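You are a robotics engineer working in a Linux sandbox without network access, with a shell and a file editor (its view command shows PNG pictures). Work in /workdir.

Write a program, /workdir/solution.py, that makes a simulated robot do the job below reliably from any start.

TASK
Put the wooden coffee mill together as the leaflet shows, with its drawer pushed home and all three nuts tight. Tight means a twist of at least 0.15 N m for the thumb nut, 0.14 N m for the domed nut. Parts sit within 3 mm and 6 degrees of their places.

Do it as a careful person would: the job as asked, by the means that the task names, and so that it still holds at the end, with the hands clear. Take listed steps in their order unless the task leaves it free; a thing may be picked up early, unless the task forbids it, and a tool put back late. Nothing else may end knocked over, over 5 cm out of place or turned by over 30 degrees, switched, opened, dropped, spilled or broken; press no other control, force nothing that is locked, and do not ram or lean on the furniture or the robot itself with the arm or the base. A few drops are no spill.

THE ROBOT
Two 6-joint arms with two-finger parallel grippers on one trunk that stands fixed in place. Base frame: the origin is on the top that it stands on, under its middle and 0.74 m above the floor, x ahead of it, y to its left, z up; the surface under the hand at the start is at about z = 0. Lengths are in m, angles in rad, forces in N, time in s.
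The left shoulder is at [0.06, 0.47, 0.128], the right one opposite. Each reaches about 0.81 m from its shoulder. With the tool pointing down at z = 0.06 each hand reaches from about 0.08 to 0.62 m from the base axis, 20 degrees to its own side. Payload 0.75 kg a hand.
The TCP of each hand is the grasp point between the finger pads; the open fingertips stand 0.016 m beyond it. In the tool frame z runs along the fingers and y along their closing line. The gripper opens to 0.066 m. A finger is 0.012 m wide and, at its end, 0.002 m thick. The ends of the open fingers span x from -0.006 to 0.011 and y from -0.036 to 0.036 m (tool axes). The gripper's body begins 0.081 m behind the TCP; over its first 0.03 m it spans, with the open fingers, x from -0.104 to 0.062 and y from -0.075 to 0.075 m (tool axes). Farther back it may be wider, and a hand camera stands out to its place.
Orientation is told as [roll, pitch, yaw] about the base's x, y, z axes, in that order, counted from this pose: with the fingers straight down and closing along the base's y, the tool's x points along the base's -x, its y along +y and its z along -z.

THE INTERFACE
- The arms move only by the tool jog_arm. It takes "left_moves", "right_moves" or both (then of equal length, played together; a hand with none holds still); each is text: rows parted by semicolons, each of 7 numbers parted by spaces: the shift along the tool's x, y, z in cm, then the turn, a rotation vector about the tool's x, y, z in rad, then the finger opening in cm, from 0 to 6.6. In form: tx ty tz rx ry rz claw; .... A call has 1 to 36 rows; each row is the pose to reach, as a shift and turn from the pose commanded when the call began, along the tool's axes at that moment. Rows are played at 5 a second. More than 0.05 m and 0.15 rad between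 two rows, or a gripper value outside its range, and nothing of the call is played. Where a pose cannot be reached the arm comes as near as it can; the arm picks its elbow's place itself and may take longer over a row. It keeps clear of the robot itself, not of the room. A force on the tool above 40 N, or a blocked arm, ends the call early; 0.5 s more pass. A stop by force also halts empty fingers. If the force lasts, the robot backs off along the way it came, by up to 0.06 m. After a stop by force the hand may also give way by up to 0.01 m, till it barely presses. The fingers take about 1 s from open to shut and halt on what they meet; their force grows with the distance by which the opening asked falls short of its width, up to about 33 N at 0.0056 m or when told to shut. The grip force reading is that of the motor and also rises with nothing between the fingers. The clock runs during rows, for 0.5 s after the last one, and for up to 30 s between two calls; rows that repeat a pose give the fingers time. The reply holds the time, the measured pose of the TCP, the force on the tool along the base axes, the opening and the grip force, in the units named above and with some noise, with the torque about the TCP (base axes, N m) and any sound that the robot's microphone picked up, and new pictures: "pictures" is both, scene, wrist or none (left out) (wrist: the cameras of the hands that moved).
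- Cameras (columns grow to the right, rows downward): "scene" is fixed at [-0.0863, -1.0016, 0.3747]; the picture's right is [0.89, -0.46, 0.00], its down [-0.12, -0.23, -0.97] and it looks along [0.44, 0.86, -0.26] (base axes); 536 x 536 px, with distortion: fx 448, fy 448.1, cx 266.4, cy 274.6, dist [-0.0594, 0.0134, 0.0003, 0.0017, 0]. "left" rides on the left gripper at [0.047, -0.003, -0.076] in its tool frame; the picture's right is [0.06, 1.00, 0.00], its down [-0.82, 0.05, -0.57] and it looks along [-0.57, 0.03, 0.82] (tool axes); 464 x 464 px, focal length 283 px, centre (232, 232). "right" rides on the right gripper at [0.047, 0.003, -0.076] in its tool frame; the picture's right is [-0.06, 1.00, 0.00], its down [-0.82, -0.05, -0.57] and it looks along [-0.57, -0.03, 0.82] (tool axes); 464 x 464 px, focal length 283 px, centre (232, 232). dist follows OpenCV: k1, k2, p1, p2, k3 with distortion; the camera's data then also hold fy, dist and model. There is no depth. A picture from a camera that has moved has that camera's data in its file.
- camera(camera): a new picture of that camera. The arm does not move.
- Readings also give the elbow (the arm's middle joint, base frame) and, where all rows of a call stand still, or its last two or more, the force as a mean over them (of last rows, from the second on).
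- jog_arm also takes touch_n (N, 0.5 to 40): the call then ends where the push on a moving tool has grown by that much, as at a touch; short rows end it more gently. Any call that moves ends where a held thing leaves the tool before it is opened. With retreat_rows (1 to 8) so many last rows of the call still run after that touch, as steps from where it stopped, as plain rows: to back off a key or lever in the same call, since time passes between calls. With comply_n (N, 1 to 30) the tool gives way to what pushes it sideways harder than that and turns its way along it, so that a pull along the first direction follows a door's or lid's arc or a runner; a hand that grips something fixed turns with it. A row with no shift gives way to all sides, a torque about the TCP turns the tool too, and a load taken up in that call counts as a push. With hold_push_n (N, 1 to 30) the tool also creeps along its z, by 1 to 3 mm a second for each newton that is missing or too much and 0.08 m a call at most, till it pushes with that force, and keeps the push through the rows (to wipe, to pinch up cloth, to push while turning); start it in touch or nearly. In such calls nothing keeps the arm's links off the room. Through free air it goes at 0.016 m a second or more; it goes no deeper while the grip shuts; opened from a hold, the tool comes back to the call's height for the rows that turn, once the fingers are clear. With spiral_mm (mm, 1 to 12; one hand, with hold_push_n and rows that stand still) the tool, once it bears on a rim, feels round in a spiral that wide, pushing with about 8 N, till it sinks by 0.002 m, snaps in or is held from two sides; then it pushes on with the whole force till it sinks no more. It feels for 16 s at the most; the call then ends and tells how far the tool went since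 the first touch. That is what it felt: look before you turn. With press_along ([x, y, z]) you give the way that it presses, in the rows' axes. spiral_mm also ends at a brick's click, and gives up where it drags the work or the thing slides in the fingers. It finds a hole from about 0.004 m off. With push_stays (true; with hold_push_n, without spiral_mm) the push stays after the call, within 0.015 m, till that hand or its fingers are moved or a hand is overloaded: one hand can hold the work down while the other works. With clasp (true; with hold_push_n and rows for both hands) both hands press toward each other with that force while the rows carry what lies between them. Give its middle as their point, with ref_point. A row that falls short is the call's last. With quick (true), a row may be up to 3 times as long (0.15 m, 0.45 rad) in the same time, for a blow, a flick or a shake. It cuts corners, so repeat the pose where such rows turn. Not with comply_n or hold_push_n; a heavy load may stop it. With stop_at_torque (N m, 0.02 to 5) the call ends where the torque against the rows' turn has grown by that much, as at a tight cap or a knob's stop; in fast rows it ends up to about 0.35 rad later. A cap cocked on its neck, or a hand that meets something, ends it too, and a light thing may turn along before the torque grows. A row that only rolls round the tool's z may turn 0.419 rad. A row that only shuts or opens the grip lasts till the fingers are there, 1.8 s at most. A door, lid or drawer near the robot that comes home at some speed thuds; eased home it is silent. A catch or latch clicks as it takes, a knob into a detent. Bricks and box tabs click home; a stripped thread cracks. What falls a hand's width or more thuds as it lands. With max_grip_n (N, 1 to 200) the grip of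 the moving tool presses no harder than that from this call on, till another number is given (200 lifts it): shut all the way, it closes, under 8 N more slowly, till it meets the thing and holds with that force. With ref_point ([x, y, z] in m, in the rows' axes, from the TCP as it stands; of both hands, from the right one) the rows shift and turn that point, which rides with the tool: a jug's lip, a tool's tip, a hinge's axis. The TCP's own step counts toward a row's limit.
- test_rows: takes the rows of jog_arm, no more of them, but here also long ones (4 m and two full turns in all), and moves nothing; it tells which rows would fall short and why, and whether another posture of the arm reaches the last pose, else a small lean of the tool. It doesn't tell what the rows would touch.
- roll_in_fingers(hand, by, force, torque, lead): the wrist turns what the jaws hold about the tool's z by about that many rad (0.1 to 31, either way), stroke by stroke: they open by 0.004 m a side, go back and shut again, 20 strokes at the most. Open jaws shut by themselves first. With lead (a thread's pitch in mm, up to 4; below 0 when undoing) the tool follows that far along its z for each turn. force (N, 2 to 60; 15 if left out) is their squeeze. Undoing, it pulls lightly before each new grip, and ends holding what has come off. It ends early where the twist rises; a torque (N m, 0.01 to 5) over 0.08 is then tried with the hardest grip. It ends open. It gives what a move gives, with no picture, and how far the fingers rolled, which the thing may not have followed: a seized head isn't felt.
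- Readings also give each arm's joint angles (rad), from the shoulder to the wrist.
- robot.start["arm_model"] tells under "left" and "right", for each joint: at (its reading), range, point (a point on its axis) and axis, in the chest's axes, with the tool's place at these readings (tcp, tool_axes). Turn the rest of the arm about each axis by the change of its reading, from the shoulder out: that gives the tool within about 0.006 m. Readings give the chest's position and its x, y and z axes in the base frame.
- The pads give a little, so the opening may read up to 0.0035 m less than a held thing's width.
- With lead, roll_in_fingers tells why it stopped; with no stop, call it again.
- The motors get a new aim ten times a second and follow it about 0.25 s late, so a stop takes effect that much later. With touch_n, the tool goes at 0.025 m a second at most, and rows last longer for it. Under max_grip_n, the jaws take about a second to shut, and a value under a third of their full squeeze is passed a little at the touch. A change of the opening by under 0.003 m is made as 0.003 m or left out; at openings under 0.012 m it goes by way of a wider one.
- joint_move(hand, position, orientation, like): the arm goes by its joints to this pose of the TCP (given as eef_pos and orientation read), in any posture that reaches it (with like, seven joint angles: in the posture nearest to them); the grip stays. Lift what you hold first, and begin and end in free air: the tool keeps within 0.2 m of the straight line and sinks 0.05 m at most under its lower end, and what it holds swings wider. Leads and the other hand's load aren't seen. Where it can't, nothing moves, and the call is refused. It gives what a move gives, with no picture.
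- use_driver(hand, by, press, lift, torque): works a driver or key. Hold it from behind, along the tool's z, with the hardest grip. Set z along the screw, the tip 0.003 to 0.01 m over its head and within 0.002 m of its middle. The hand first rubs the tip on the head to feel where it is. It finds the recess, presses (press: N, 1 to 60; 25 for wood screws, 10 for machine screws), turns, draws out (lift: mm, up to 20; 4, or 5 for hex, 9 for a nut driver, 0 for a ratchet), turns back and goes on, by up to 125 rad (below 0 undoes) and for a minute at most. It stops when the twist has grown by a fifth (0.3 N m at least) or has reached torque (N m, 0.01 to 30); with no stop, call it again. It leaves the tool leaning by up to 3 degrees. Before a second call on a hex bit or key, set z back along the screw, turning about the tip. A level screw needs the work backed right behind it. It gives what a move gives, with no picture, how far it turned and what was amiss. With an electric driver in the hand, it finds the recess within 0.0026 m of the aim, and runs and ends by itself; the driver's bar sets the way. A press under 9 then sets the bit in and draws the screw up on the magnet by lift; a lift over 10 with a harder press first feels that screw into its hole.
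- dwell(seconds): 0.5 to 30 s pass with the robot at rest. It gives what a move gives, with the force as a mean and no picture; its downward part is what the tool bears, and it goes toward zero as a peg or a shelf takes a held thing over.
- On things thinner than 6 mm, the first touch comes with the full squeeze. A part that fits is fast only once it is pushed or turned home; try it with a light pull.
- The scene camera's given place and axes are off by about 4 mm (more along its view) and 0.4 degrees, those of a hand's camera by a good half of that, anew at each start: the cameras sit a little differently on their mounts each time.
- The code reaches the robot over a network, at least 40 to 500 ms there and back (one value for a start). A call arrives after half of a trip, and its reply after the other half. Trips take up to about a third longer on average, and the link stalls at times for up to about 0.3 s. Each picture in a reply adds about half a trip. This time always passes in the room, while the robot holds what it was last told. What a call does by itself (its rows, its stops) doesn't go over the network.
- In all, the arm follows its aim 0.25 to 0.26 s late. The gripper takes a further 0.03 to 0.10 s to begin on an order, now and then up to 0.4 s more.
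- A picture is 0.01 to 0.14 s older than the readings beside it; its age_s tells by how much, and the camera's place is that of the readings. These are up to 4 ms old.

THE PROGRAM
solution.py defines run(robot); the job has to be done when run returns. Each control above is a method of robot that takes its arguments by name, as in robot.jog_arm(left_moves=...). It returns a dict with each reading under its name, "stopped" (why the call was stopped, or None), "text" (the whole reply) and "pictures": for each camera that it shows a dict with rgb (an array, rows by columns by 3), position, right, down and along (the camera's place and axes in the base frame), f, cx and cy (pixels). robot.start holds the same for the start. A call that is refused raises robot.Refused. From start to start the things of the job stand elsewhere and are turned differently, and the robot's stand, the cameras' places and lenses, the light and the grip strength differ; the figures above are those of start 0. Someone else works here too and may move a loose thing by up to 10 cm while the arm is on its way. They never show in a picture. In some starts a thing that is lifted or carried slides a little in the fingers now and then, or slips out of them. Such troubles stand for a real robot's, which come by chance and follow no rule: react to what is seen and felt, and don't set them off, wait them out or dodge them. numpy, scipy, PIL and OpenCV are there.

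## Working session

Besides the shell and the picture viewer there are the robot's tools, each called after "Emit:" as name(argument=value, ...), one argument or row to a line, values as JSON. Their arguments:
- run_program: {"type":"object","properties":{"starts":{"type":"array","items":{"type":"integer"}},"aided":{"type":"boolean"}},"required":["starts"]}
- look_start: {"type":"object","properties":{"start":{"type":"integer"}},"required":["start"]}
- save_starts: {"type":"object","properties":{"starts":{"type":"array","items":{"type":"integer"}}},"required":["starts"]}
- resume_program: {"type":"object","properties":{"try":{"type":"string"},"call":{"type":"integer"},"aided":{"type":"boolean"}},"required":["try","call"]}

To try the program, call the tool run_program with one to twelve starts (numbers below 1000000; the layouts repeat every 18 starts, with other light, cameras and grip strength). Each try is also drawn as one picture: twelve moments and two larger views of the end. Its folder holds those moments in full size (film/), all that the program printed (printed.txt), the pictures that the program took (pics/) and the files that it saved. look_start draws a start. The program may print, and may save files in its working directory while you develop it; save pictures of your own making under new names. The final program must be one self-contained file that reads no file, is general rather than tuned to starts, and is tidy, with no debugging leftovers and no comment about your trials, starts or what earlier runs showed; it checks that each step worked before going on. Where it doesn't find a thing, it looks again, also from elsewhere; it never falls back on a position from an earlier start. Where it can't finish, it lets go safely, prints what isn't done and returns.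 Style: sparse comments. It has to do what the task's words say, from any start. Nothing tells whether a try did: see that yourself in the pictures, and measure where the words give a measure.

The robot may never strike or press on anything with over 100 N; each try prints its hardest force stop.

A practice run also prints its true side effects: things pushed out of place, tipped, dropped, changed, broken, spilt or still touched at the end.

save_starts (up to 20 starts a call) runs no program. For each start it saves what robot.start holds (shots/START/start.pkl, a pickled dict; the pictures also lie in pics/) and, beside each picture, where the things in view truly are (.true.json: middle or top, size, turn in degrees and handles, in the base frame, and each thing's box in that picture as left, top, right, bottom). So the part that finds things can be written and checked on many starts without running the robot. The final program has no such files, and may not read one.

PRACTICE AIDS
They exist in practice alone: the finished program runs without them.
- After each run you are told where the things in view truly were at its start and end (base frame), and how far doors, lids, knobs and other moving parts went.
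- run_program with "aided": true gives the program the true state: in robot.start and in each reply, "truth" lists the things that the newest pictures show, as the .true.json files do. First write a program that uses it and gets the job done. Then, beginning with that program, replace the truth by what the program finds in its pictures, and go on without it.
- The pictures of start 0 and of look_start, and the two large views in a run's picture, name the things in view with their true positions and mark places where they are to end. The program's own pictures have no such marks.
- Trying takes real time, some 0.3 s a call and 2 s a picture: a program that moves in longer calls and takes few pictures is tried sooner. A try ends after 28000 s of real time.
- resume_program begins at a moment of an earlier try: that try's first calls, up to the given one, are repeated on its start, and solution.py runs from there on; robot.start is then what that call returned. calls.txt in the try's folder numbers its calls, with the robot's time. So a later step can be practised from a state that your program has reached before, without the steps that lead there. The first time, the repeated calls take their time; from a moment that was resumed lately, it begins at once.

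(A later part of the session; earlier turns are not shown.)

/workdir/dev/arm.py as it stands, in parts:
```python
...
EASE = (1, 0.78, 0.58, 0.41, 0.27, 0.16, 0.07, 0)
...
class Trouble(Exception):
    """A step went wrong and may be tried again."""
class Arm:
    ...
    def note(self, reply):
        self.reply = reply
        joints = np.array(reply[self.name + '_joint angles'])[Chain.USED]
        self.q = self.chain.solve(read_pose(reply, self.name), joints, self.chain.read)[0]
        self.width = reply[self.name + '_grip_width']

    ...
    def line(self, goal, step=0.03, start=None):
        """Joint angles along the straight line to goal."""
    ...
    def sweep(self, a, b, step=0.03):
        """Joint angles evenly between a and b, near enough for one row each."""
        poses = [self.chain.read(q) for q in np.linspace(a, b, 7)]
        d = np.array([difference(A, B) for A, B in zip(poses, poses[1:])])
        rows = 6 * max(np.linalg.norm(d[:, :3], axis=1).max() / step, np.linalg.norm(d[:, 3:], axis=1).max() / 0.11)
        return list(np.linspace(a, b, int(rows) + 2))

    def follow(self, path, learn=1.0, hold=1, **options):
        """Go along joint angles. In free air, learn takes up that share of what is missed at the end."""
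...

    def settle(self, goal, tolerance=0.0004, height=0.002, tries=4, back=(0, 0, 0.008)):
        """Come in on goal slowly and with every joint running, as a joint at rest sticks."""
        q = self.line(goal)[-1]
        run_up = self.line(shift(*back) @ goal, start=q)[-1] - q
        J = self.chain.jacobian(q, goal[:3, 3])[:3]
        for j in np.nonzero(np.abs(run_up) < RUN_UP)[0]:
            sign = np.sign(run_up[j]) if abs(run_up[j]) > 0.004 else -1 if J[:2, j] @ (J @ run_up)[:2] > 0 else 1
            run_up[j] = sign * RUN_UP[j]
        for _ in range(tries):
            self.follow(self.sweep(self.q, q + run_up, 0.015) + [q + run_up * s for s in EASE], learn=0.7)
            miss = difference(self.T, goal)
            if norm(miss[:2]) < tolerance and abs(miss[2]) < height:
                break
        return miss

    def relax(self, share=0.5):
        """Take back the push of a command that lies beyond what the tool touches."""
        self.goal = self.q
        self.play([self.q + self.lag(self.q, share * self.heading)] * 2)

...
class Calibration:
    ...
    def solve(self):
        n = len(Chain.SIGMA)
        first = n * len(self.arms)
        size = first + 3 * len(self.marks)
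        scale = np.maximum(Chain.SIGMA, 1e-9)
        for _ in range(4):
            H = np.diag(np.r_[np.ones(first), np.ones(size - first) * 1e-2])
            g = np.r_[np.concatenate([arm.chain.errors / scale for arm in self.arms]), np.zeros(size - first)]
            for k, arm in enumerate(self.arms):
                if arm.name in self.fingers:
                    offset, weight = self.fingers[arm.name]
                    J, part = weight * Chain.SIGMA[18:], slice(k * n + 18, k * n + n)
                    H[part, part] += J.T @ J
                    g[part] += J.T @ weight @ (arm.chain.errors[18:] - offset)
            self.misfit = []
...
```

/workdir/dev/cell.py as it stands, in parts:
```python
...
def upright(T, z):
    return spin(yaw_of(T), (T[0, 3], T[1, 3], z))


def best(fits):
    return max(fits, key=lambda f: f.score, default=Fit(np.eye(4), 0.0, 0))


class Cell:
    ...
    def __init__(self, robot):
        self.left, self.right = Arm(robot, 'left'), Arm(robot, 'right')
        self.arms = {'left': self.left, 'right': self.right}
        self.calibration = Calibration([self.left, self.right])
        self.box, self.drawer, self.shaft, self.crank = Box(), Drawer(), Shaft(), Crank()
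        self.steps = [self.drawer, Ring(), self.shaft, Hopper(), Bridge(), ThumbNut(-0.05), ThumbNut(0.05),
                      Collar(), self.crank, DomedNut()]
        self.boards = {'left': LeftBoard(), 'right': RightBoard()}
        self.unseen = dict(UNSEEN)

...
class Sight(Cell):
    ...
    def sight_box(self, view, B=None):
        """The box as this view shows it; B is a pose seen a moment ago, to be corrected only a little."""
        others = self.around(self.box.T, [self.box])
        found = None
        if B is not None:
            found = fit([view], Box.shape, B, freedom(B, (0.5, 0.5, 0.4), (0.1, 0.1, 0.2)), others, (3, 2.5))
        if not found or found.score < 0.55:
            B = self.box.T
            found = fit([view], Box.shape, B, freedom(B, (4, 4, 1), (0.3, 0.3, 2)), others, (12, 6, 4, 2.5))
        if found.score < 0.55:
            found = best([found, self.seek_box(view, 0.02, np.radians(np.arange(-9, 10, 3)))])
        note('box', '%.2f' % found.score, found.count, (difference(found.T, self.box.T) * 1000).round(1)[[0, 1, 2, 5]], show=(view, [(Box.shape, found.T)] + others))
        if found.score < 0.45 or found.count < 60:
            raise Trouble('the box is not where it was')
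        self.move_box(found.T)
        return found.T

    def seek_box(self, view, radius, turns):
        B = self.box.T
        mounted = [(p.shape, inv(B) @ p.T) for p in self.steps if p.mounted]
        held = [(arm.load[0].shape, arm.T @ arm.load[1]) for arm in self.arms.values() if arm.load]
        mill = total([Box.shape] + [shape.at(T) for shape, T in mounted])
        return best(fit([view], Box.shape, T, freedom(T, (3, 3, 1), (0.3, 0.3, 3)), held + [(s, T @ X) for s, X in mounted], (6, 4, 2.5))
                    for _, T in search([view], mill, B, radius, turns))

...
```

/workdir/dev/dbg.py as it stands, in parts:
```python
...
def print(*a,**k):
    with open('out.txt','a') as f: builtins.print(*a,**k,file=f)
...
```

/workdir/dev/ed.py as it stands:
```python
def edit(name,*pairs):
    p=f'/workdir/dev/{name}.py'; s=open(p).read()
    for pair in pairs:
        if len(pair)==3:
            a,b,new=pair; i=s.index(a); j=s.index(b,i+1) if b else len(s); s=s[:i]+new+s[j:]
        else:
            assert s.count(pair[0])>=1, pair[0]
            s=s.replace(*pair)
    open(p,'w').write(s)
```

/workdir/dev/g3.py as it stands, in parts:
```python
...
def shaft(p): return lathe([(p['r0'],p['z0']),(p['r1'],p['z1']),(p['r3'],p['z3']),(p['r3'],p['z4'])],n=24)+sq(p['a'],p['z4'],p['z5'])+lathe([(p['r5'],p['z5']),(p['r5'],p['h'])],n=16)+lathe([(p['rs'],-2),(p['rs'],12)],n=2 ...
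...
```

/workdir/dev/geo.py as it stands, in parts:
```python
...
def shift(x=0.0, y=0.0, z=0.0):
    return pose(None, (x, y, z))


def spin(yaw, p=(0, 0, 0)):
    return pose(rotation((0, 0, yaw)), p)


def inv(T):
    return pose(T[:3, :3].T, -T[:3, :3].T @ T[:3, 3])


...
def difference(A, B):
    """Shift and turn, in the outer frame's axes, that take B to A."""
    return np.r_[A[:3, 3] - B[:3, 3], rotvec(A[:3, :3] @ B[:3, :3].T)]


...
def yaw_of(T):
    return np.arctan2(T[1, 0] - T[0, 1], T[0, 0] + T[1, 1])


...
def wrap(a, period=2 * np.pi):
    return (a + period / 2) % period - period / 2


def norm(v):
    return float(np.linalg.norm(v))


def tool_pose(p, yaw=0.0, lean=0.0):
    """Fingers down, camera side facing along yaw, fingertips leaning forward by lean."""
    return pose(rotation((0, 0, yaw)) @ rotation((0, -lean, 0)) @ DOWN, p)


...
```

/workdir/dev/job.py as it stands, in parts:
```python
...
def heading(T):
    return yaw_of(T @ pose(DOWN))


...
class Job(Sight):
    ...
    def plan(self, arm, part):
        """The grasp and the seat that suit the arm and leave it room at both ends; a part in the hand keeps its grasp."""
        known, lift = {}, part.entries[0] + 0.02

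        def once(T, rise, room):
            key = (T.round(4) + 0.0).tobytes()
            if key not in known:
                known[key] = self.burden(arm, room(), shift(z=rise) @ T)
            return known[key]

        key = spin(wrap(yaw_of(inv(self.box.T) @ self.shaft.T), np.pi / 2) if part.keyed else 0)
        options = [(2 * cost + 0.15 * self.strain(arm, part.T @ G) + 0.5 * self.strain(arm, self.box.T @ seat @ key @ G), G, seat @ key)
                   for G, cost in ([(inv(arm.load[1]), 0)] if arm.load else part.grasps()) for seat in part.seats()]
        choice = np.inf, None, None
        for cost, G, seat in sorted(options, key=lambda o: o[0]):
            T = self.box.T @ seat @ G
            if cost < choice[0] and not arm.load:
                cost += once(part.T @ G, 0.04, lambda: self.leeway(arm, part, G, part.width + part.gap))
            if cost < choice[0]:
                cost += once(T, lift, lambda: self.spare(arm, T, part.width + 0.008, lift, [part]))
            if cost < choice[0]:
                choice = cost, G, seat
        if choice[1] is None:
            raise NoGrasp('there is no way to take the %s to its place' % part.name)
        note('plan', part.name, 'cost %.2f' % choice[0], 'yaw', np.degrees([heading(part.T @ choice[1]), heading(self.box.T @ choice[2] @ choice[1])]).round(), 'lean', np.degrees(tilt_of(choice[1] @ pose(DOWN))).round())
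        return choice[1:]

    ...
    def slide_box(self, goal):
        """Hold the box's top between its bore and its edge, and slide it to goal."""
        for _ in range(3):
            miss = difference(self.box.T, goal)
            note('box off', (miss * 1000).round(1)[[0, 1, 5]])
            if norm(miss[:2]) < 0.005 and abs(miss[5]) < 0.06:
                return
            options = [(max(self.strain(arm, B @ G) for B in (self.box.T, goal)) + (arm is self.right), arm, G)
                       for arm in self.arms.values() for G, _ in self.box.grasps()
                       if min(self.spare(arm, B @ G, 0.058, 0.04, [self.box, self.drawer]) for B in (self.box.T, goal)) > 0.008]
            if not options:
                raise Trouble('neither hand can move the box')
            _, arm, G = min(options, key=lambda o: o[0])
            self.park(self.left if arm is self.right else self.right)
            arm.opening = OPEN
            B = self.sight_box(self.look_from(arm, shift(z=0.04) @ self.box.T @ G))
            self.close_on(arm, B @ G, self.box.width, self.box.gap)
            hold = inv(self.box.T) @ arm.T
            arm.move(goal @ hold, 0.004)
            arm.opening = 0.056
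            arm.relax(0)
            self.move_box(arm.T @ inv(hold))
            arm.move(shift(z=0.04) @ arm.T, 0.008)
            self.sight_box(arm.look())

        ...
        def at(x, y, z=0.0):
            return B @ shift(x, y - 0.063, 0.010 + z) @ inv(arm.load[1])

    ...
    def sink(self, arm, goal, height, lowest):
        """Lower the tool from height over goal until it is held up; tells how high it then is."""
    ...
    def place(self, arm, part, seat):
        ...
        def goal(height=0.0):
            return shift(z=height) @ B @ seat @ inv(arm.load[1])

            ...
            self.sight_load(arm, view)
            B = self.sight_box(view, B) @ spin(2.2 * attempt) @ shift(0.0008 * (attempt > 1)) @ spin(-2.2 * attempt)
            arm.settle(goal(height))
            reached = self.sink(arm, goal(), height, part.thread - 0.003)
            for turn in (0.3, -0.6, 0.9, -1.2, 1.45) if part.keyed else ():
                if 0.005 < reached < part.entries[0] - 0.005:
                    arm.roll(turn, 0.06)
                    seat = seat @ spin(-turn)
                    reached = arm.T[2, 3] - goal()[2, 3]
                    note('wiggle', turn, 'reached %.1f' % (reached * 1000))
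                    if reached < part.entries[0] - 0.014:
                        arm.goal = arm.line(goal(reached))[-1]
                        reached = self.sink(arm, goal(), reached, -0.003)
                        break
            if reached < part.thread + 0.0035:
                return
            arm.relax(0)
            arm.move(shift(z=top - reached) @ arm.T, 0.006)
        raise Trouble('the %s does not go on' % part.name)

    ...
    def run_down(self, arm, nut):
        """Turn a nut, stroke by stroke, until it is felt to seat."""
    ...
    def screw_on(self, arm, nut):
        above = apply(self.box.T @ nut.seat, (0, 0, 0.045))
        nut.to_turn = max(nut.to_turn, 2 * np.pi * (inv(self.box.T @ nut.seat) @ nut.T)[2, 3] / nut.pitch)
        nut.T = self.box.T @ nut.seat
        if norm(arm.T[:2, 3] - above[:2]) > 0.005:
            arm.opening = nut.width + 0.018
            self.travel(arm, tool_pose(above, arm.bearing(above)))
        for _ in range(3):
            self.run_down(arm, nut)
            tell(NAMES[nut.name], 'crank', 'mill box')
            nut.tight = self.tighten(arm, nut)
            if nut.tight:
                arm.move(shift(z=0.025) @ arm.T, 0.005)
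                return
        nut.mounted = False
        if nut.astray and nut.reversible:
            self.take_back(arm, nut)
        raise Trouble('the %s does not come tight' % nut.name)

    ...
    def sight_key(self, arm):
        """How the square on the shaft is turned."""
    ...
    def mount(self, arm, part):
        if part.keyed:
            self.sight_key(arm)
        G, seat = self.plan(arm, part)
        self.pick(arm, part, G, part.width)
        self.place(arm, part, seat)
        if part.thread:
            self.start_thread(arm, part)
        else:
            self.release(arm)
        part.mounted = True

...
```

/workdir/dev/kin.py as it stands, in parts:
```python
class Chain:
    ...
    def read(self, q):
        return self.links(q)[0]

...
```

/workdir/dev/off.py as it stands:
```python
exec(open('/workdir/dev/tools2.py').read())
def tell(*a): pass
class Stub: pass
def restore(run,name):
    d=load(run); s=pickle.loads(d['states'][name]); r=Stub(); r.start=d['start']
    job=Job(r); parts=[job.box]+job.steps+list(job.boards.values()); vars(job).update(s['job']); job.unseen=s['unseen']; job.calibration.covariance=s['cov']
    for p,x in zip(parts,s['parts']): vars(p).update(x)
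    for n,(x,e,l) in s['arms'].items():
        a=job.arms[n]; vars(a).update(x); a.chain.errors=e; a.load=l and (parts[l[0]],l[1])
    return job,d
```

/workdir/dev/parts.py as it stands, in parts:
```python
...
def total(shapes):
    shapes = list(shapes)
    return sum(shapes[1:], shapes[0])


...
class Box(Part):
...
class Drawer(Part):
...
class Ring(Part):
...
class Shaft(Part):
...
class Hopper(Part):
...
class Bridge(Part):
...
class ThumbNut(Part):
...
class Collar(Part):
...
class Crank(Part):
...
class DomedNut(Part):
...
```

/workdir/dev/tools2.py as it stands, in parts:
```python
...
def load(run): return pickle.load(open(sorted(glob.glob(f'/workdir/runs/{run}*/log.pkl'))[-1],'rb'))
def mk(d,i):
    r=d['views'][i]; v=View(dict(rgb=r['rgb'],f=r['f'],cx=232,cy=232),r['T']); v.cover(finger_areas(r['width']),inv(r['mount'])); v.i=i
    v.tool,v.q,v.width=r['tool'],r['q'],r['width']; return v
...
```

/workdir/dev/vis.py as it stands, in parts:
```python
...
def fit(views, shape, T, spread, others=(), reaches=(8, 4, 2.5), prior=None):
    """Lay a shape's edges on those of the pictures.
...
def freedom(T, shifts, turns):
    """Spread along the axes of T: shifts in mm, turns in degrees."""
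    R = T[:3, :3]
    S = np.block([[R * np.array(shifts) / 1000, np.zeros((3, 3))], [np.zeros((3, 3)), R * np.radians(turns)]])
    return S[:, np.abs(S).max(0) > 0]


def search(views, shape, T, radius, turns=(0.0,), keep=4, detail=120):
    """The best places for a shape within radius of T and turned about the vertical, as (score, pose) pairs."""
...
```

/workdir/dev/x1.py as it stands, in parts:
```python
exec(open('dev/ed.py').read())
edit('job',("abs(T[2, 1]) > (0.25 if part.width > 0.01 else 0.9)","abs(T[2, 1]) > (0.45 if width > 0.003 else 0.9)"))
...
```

View /workdir/v/a.png

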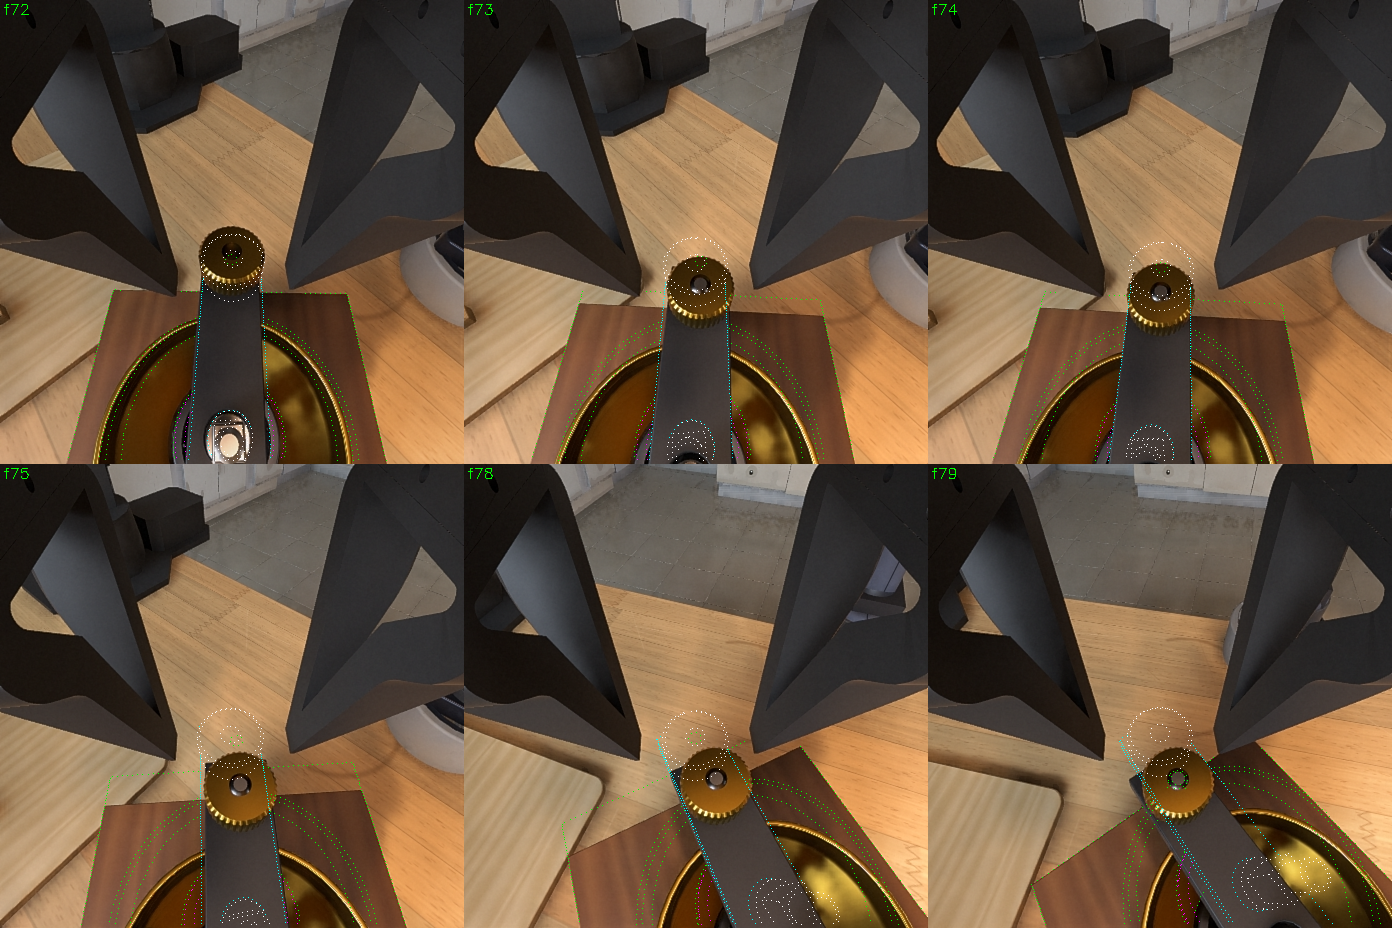

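```bash
cd /workdir; cat dev/tools2.py; cat > dev/n3.py <<'P'
exec(open('/workdir/dev/off.py').read())
import time,re
for run in sys.argv[1:]:
    job,d=restore(run,'cal'); t0=time.time(); n=0
    sc={int(m.group(2)):(float(m.group(1))) for m in re.finditer(r'\] box (0\.\d\d) .*<(\d+) v',open(glob.glob(f'/workdir/runs/{run}*/out.txt')[0]).read())}
    for k,s in sc.items():
        if s>=0.78: continue
        i,items,T,tag=d['shown'][k]; v=mk(d,i); v.T=T; B=items[0][1]
        others=[(globals()[nm].shape,X) for nm,X in items[1:] if nm]
        mounted=[(sh,inv(B)@X) for sh,X in others if norm((inv(B)@X)[:2,3])<0.06 and abs((inv(B)@X)[2,3])<0.171]
        mill=total([Box.shape]+[sh.at(X) for sh,X in mounted]); B=upright(B,0)
        f=best(fit([v],Box.shape,X,freedom(X,(3,3,1),(0.3,0.3,3)),[(sh,X@inv(B)@Y) for sh,Y in others],(6,4,2.5)) for _,X in search([v],mill,B,0.02,np.radians(np.arange(-9,10,3))))
        dd=difference(f.T,items[0][1])*1000; n+=1
        if norm(dd[:2])>1.5 and f.score>s-0.05: print(run,k,s,'%.2f'%f.score,f.count,dd.round(1)[[0,1,2,5]])
    print(run,n,'of',len(sc),'%.1f s each'%((time.time()-t0)/max(n,1)),'min',sorted(sc.values())[:4],flush=True)
P
export OMP_NUM_THREADS=1; (python3 dev/n3.py 043_start111 043_start113 043_start108 043_start115 042_start107 042_start102 > /tmp/a.txt 2>&1 &) ; timeout 560 python3 dev/n3.py 043_start109 043_start110 043_start112 043_start114 043_start116 043_start117; cat /tmp/a.txt
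```

```text
import pickle, glob, json, sys
from PIL import Image
for _f in ('geo','vis','parts','kin','arm','cell','job'): exec(open(f'/workdir/dev/{_f}.py').read())
_t=open('/workdir/dev/tools.py').read(); exec(_t[_t.index('np.set_print'):])
def load(run): return pickle.load(open(sorted(glob.glob(f'/workdir/runs/{run}*/log.pkl'))[-1],'rb'))
def mk(d,i):
    r=d['views'][i]; v=View(dict(rgb=r['rgb'],f=r['f'],cx=232,cy=232),r['T']); v.cover(finger_areas(r['width']),inv(r['mount'])); v.i=i
    v.tool,v.q,v.width=r['tool'],r['q'],r['width']; return v
def note(*a,**k): print(*a)
043_start109 17 of 61 1.1 s each min [0.68, 0.7, 0.7, 0.71]
043_start110 15 of 57 0.9 s each min [0.63, 0.66, 0.68, 0.69]
043_start112 14 of 58 0.7 s each min [0.69, 0.7, 0.71, 0.71]
043_start114 16 of 57 0.8 s each min [0.66, 0.66, 0.67, 0.73]
043_start116 23 of 56 0.7 s each min [0.64, 0.65, 0.69, 0.7]
043_start117 11 of 51 0.7 s each min [0.74, 0.74, 0.74, 0.74]
043_start111 73 0.68 0.94 231 [ 6.   6.   0.  -0.8]
043_start111 74 0.67 0.94 230 [ 6.4  6.3  0.1 -0.5]
043_start111 75 0.55 0.95 223 [10.4 10.1  0.  -0. ]
043_start111 76 0.58 0.95 223 [12.1 11.5  0.  -0.5]
043_start111 77 0.56 0.90 238 [11.1 10.6  0.1 -1.6]
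043_start111 78 0.61 0.95 206 [10.9 10.5  0.1 -0.6]
043_start111 12 of 61 1.6 s each min [0.55, 0.56, 0.58, 0.61]
043_start113 58 0.52 0.66 361 [-5.1  1.  -0.9 -0.3]
043_start113 21 of 54 1.0 s each min [0.52, 0.65, 0.65, 0.65]
043_start108 23 of 54 0.8 s each min [0.67, 0.67, 0.68, 0.69]
```

```bash
cd /workdir; python3 - <<'P'
exec(open('dev/ed.py').read())
edit('cell',
("""        if found.score < 0.55:
            found = best([found, self.seek_box(view, 0.02, np.radians(np.arange(-9, 10, 3)))])
""","""        if found.score < 0.82:
            farther = self.seek_box(view, 0.022, np.radians(np.arange(-9, 10, 3)))
            found = farther if farther.score > found.score + 0.05 else found
"""),
("""        self.box, self.drawer, self.shaft, self.crank = Box(), Drawer(), Shaft(), Crank()
        self.steps = [self.drawer, Ring(), self.shaft, Hopper(), Bridge(), ThumbNut(-0.05), ThumbNut(0.05),
                      Collar(), self.crank, DomedNut()]
""","""        self.box, self.drawer, self.shaft, self.collar, self.crank = Box(), Drawer(), Shaft(), Collar(), Crank()
        self.steps = [self.drawer, Ring(), self.shaft, Hopper(), Bridge(), ThumbNut(-0.05), ThumbNut(0.05),
                      self.collar, self.crank, DomedNut()]
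"""))
edit('job',
("        key = spin(wrap(yaw_of(inv(self.box.T) @ self.shaft.T), np.pi / 2) if part.keyed else 0)\n",
 "        keyed_to = self.collar if part is self.crank else self.shaft\n        key = spin(wrap(yaw_of(inv(self.box.T) @ keyed_to.T), np.pi / 2) if part.keyed else 0)\n"),
("""        if part.keyed:
            self.sight_key(arm)
""","""        if part is self.collar:
            self.sight_key(arm)
"""),
("""                    reached = arm.T[2, 3] - goal()[2, 3]
""","            if reached < part.thread + 0.0035:","""                    before, reached = reached, arm.T[2, 3] - goal()[2, 3]
                    note('wiggle', turn, 'reached %.1f' % (reached * 1000))
                    if reached < before - 0.002:
                        arm.goal = arm.line(goal(reached))[-1]
                        reached = self.sink(arm, goal(), reached, -0.003)
"""),
("""        for _ in range(3):
            self.run_down(arm, nut)""","""        for _ in range(4):
            self.run_down(arm, nut)"""),
("        if nut.astray and nut.reversible:\n            self.take_back","        if nut.astray and nut.reversible and nut.to_turn < -40:\n            self.take_back"))
P
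sed -n '/    def place/,/    def seated/p' dev/job.py; sed 's/  */ /g' runs/043_start113/out.txt | grep -B3 -A6 "^ \[287\]" | cut -c1-130;  sed 's/  */ /g' runs/043_start108/out.txt | grep -B5 -A10 "left 32.7" | cut -c1-130
```

```text
    def place(self, arm, part, seat):
        """Lower the part in the hand on to its seat, or on to its thread."""
        def goal(height=0.0):
            return shift(z=height) @ B @ seat @ inv(arm.load[1])

        B, top, height = self.box.T, part.entries[0] + 0.02, part.entries[-1] + 0.004
        for attempt in range(6):
            view = self.look_from(arm, self.overlook(arm, goal(top)))
            self.sight_load(arm, view)
            B = self.sight_box(view)
            if self.spare(arm, goal(), arm.width, top, [part]) <= (0 if part.keyed else 0.003):
                seat = self.plan(arm, part)[1]
            over = self.route(arm, goal(top), 0.02)
            arm.follow(over + arm.line(goal(height + 0.01), 0.008, over[-1])[1:], learn=0)
            view = arm.look()
            self.sight_load(arm, view)
            B = self.sight_box(view, B) @ spin(2.2 * attempt) @ shift(0.0008 * (attempt > 1)) @ spin(-2.2 * attempt)
            arm.settle(goal(height))
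            reached = self.sink(arm, goal(), height, part.thread - 0.003)
            for turn in (0.3, -0.6, 0.9, -1.2, 1.45) if part.keyed else ():
                if 0.005 < reached < part.entries[0] - 0.005:
                    arm.roll(turn, 0.06)
                    seat = seat @ spin(-turn)
                    before, reached = reached, arm.T[2, 3] - goal()[2, 3]
                    note('wiggle', turn, 'reached %.1f' % (reached * 1000))
                    if reached < before - 0.002:
                        arm.goal = arm.line(goal(reached))[-1]
                        reached = self.sink(arm, goal(), reached, -0.003)
            if reached < part.thread + 0.0035:
                return
            arm.relax(0)
            arm.move(shift(z=top - reached) @ arm.T, 0.006)
        raise Trouble('the %s does not go on' % part.name)

    def seated(self, view, part):
[266] box 0.94 196 [ 0.3 0.1 -0.6 1.6] <56 v70>
[274] sunk to 5.1 [-0.3 0.7 15.1 -7.9 0.5]
[280] box 0.78 383 [-0.8 -0.5 -0.8 3.7] <57 v71>
 [287] jog_arm NOTE stopped in row 5 (right hand): the held thing left the tool
[288] run down, left 33.3
 TRUTH mill box [0.236, -0.074] -103/0; mill crank [234 157 40] 5/0; thumb nut [-50 1 152] 208/0; thumb nut2 [229 64 16] 5/0
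[290] box 0.52 354 [ -21. -3.5 0.3 -191.5] <58 v72>
[296] stroke 0.1 False 0.0207 0.08 -0.3 q6 0.57 92.0
[299] box 0.74 392 [-4.5 -2.3 -0.5 -6.7] <59 v73>
 [329] jog_arm NOTE stopped in row 3 (right hand): the torque grew by the amount asked
[499] load 0.67/0.70 137 [-0.3 0. -0.5 0.4 2.8 -0. ] <101 v102>
[499] box 0.95 138 [ 0.4 -0.1 0.3 0.4] <102 v102>
[506] sunk to 4.2 [ 0.3 1.3 20.3 -9.7 -4.3]
[512] box 0.90 158 [-0.3 0.1 0.3 -0.8] <103 v103>
 [516] jog_arm NOTE stopped in row 11 (right hand): the torque grew by the amount asked
[517] run down, left 32.7
 TRUTH mill box [0.232, -0.065] -127/0; mill crank [-11 -43 171] 256/12; domed nut [ -1 1 183] 148/0
[519] box 0.82 151 [ 0.6 -0.7 0.3 -2.6] <104 v104>
[526] stroke 0.1 False 0.0207 0.07 -1.0 q6 0.53 -9.0 -85.0 -87.0
[529] box 0.85 131 [-0.4 0.1 0.2 2. ] <105 v105>
 [560] jog_arm NOTE stopped in row 8 (right hand): the torque grew by the amount asked
[561] run down, left -2.0
 TRUTH mill box [0.232, -0.065] -127/0; mill crank [-16 -39 178] 249/0; domed nut [ -1 1 178] 299/0
[563] box 0.85 152 [ 0. -0.2 0.2 0.8] <106 v106>
[570] stroke 0.1 False 0.0207 0.16 -1.8 q6 0.53 145.0 -85.0 -87.0
[573] box 0.87 130 [-0.4 0.2 0.2 -0.8] <107 v107>
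```

```bash
cd /workdir; python3 - <<'P'
import pickle,numpy as np
d=pickle.load(open('/workdir/runs/043_start113/log.pkl','rb'))
for i,(k,kw,a) in enumerate(d['log']):
    if 273<=i<=290: 
        rows=kw.get('right_moves','').split(';')
        print(i+1,k,len(rows),rows[-1].split()[-2:] ,a.get('right_eef_pos'),a.get('right_ft_force'),a.get('right_torque'),a.get('right_grip_width'),a.get('right_gripper_force'),(a.get('right_joint angles') or [0])[-1],a.get('time_s'),[(t['centre'],t['yaw']) for t in a.get('truth') or [] if t['name'] in('mill box','thumb nut')][:2] if k=='camera' else '')
P
./s 043_start113 x1 c3 f56 f57 f58
```

```text
274 jog_arm 6 ['0.0002', '0.0000'] [0.2646, -0.0286, 0.1663] [4.3, 7.2, 20.1] [-0.33, 0.15, 0.0] 0.0205 24.9 -0.412 675.8 
275 jog_arm 2 ['-0.0007', '0.0000'] [0.2647, -0.0286, 0.1663] [-1.7, -1.7, 2.6] [0.07, -0.17, 0.02] 0.0205 25.0 -0.412 677.3 
276 jog_arm 15 ['3.2629', '0.0000'] [0.2639, -0.0271, 0.1661] [2.6, 5.2, 4.0] [-0.13, -0.06, 0.06] 0.0205 24.9 2.845 682.2 
277 jog_arm 2 ['0.0000', '4.0000'] [0.2636, -0.0269, 0.1661] [0.9, -0.2, 0.9] [-0.1, -0.05, -0.02] 0.0395 0.0 2.845 684.5 
278 jog_arm 2 ['-0.0078', '4.0000'] [0.2635, -0.0271, 0.1662] [-4.0, -7.5, -4.3] [0.24, -0.21, -0.02] 0.0395 0.1 2.845 685.9 
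279 jog_arm 16 ['-5.6958', '4.0000'] [0.2637, -0.0268, 0.1663] [2.4, 5.0, 3.1] [-0.29, 0.07, -0.02] 0.0395 0.1 -2.848 690.0 
280 camera 1 [] None None None None None 0 None [([0.26, -0.076, 0.077], -92.0), ([0.263, -0.026, 0.152], 118.0)]
281 jog_arm 10 ['0.0058', '4.0000'] [0.2642, -0.0279, 0.1594] [1.1, 3.4, 5.3] [-0.28, 0.05, -0.04] 0.0395 0.0 -2.845 694.0 
282 jog_arm 10 ['0.0015', '4.0000'] [0.2639, -0.0274, 0.161] [0.2, 1.7, 3.4] [-0.3, 0.02, -0.01] 0.0395 0.0 -2.845 697.0 
283 jog_arm 10 ['0.0015', '4.0000'] [0.2634, -0.0278, 0.161] [0.8, 3.2, 5.5] [-0.31, 0.04, -0.02] 0.0395 0.0 -2.838 700.0 
284 jog_arm 10 ['-0.0049', '4.0000'] [0.2649, -0.0289, 0.1565] [-5.3, -9.0, -1.7] [0.06, -0.11, -0.06] 0.0395 0.1 -2.852 703.0 
285 jog_arm 2 ['-0.0018', '4.0000'] [0.2652, -0.0291, 0.1564] [0.8, 0.2, -1.5] [0.04, 0.06, 0.0] 0.0395 0.1 -2.852 704.4 
286 jog_arm 2 ['0.0000', '0.0000'] [0.266, -0.0292, 0.1565] [1.5, 1.4, 0.5] [0.09, 0.03, 0.05] 0.0199 25.2 -2.855 705.9 
287 jog_arm 24 ['5.7044', '0.0000'] [0.268, -0.0309, 0.157] [0.5, 1.6, 0.4] [-0.12, -0.03, -0.02] 0.0 19.4 -1.714 708.8 
288 jog_arm 2 ['0.0000', '3.1000'] [0.2679, -0.0308, 0.157] [0.7, 0.5, 0.8] [-0.08, -0.06, -0.03] 0.031 0.0 -1.723 710.7 
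289 jog_arm 4 ['-1.1292', '4.0000'] [0.2678, -0.0306, 0.157] [-1.7, -2.4, -3.0] [0.07, -0.14, -0.13] 0.0405 1.3 -2.834 712.5 
290 camera 1 [] None None None None None 0 None [([0.234, -0.078, 0.077], -102.0), ([0.246, -0.029, 0.153], 110.0)]
291 jog_arm 11 ['0.0092', '4.0000'] [0.2502, -0.0347, 0.1591] [-1.3, -1.2, 3.3] [-0.03, -0.08, -0.01] 0.0401 0.0 -2.812 718.2 
```

View /workdir/v/a.png

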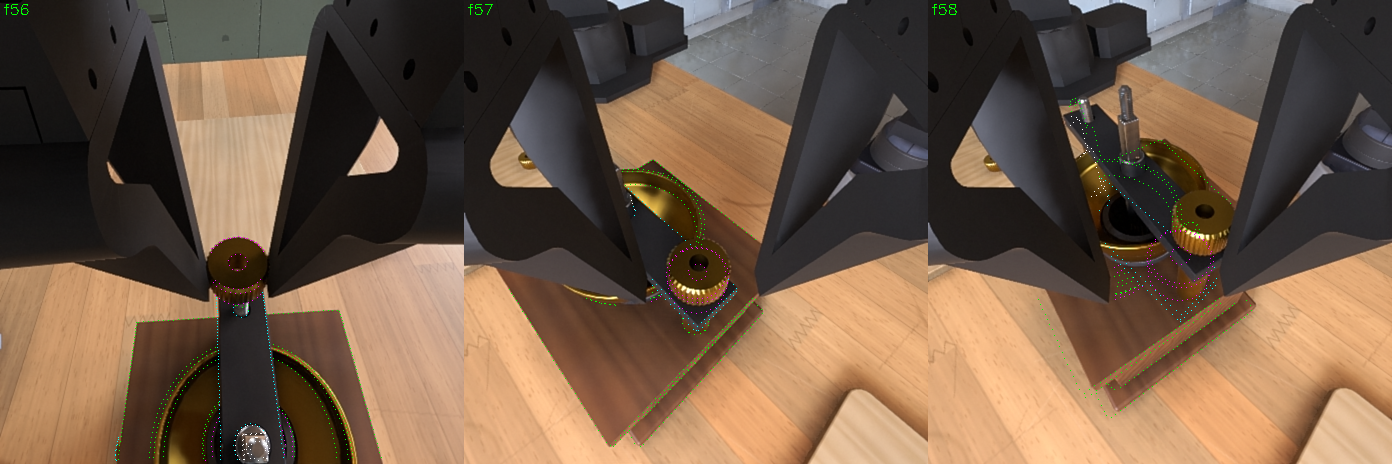

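```bash
cd /workdir; python3 - <<'P'
exec(open('dev/ed.py').read())
edit('arm',
("    def settle(self, goal, tolerance=0.0004, height=0.002, tries=4, back=(0, 0, 0.008)):","    def settle(self, goal, tolerance=0.0004, height=0.002, back=(0, 0, 0.008)):"),
("""        for _ in range(tries):
""","    def relax(self","""        for slack in (1, 1, 1.25, 1.5, 1.75, 2, 2.25, 2.5, 3, 4):
            self.follow(self.sweep(self.q, q + run_up, 0.015) + [q + run_up * s for s in EASE], learn=0.7)
            miss = difference(self.T, goal)
            if norm(miss[:2]) < slack * tolerance and abs(miss[2]) < slack * height:
                return
        raise Trouble('the %s hand does not come to rest where it should' % self.name)

"""))
P
grep -n "settle(" dev/job.py dev/cell.py | cut -c1-160; python3 - <<'P'
import pickle,glob,collections
# how many settle tries were used, per call of settle (runs of 10/11-row jogs)
c=collections.Counter()
for f in glob.glob('/workdir/runs/043*/log.pkl'):
    L=pickle.load(open(f,'rb'))['log']; n=0
    for k,kw,a in L:
        m=kw.get('right_moves') or kw.get('left_moves') or ''
        rows=[list(map(float,r.split())) for r in m.split(';')] if m else []
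        import numpy as np
        ok=False
        if len(rows)>=9 and 'stop_at_torque' not in kw:
            P=np.array(rows)[-9:-1,:3]; s=np.linalg.norm(np.diff(P,axis=0),axis=1); ok=s[0]>0 and abs(s[-1]/s[0]-0.07/0.22)<0.12 and s[0]<0.4
        if ok: n+=1
        elif n: c[n]+=1; n=0
print(sorted(c.items()))
P
```

```text
dev/job.py:90:        arm.settle(shift(*0.016 * up) @ goal, 0.0006, back=0.008 * up)
dev/job.py:122:        arm.settle(shift(z=0.016) @ goal, 0.0006)
dev/job.py:308:            arm.settle(at(x, -0.060, 0.003), 0.0005, 0.0012, back=B[:3, :3] @ (0, -0.004, 0.006))
dev/job.py:388:            arm.settle(goal(height))
dev/job.py:423:        arm.settle(tool_pose(centre, heading(arm.T)) @ shift(-depth), 0.0006, 0.001)
dev/job.py:474:        arm.settle(shift(z=0.005) @ goal, 0.0005)
[(1, 21)]
```

```bash
cd /workdir; python3 - <<'P'
exec(open('dev/ed.py').read())
edit('arm',
("""        for slack in (1, 1, 1.25""","    def relax(self","""        for slack in (1, 1, 1.25, 1.5, 1.75, 2, 2.5, 3):
            self.follow(self.sweep(self.q, q + run_up, 0.015) + [q + run_up * s for s in EASE], learn=0.7)
            miss = difference(self.T, goal)
            blocked = slack > 1 and norm(miss[:3]) > 0.008
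            if blocked or norm(miss[:2]) < slack * tolerance and abs(miss[2]) < slack * height:
                break
        note('settled', slack, (miss * 1000).round(1)[:3])
        return miss

"""))
edit('job',
("""        arm.settle(tool_pose(centre, heading(arm.T)) @ shift(-depth), 0.0006, 0.001)
        arm.relax(0)
""","""        miss = arm.settle(tool_pose(centre, heading(arm.T)) @ shift(-depth), 0.0006, 0.001)
        arm.relax(0)
        if norm(miss[:3]) > 0.004:
            raise Trouble('the fingers do not get round the %s' % nut.name)
"""))
P
sed -i "s/elif k in('survey','cal'/elif k=='settled':\n            if float(w[0])>=2: row.append('settle'+w[0])\n        elif k in('survey','cal'/" q; ./b m5
```

```text
ok 2115 lines
```

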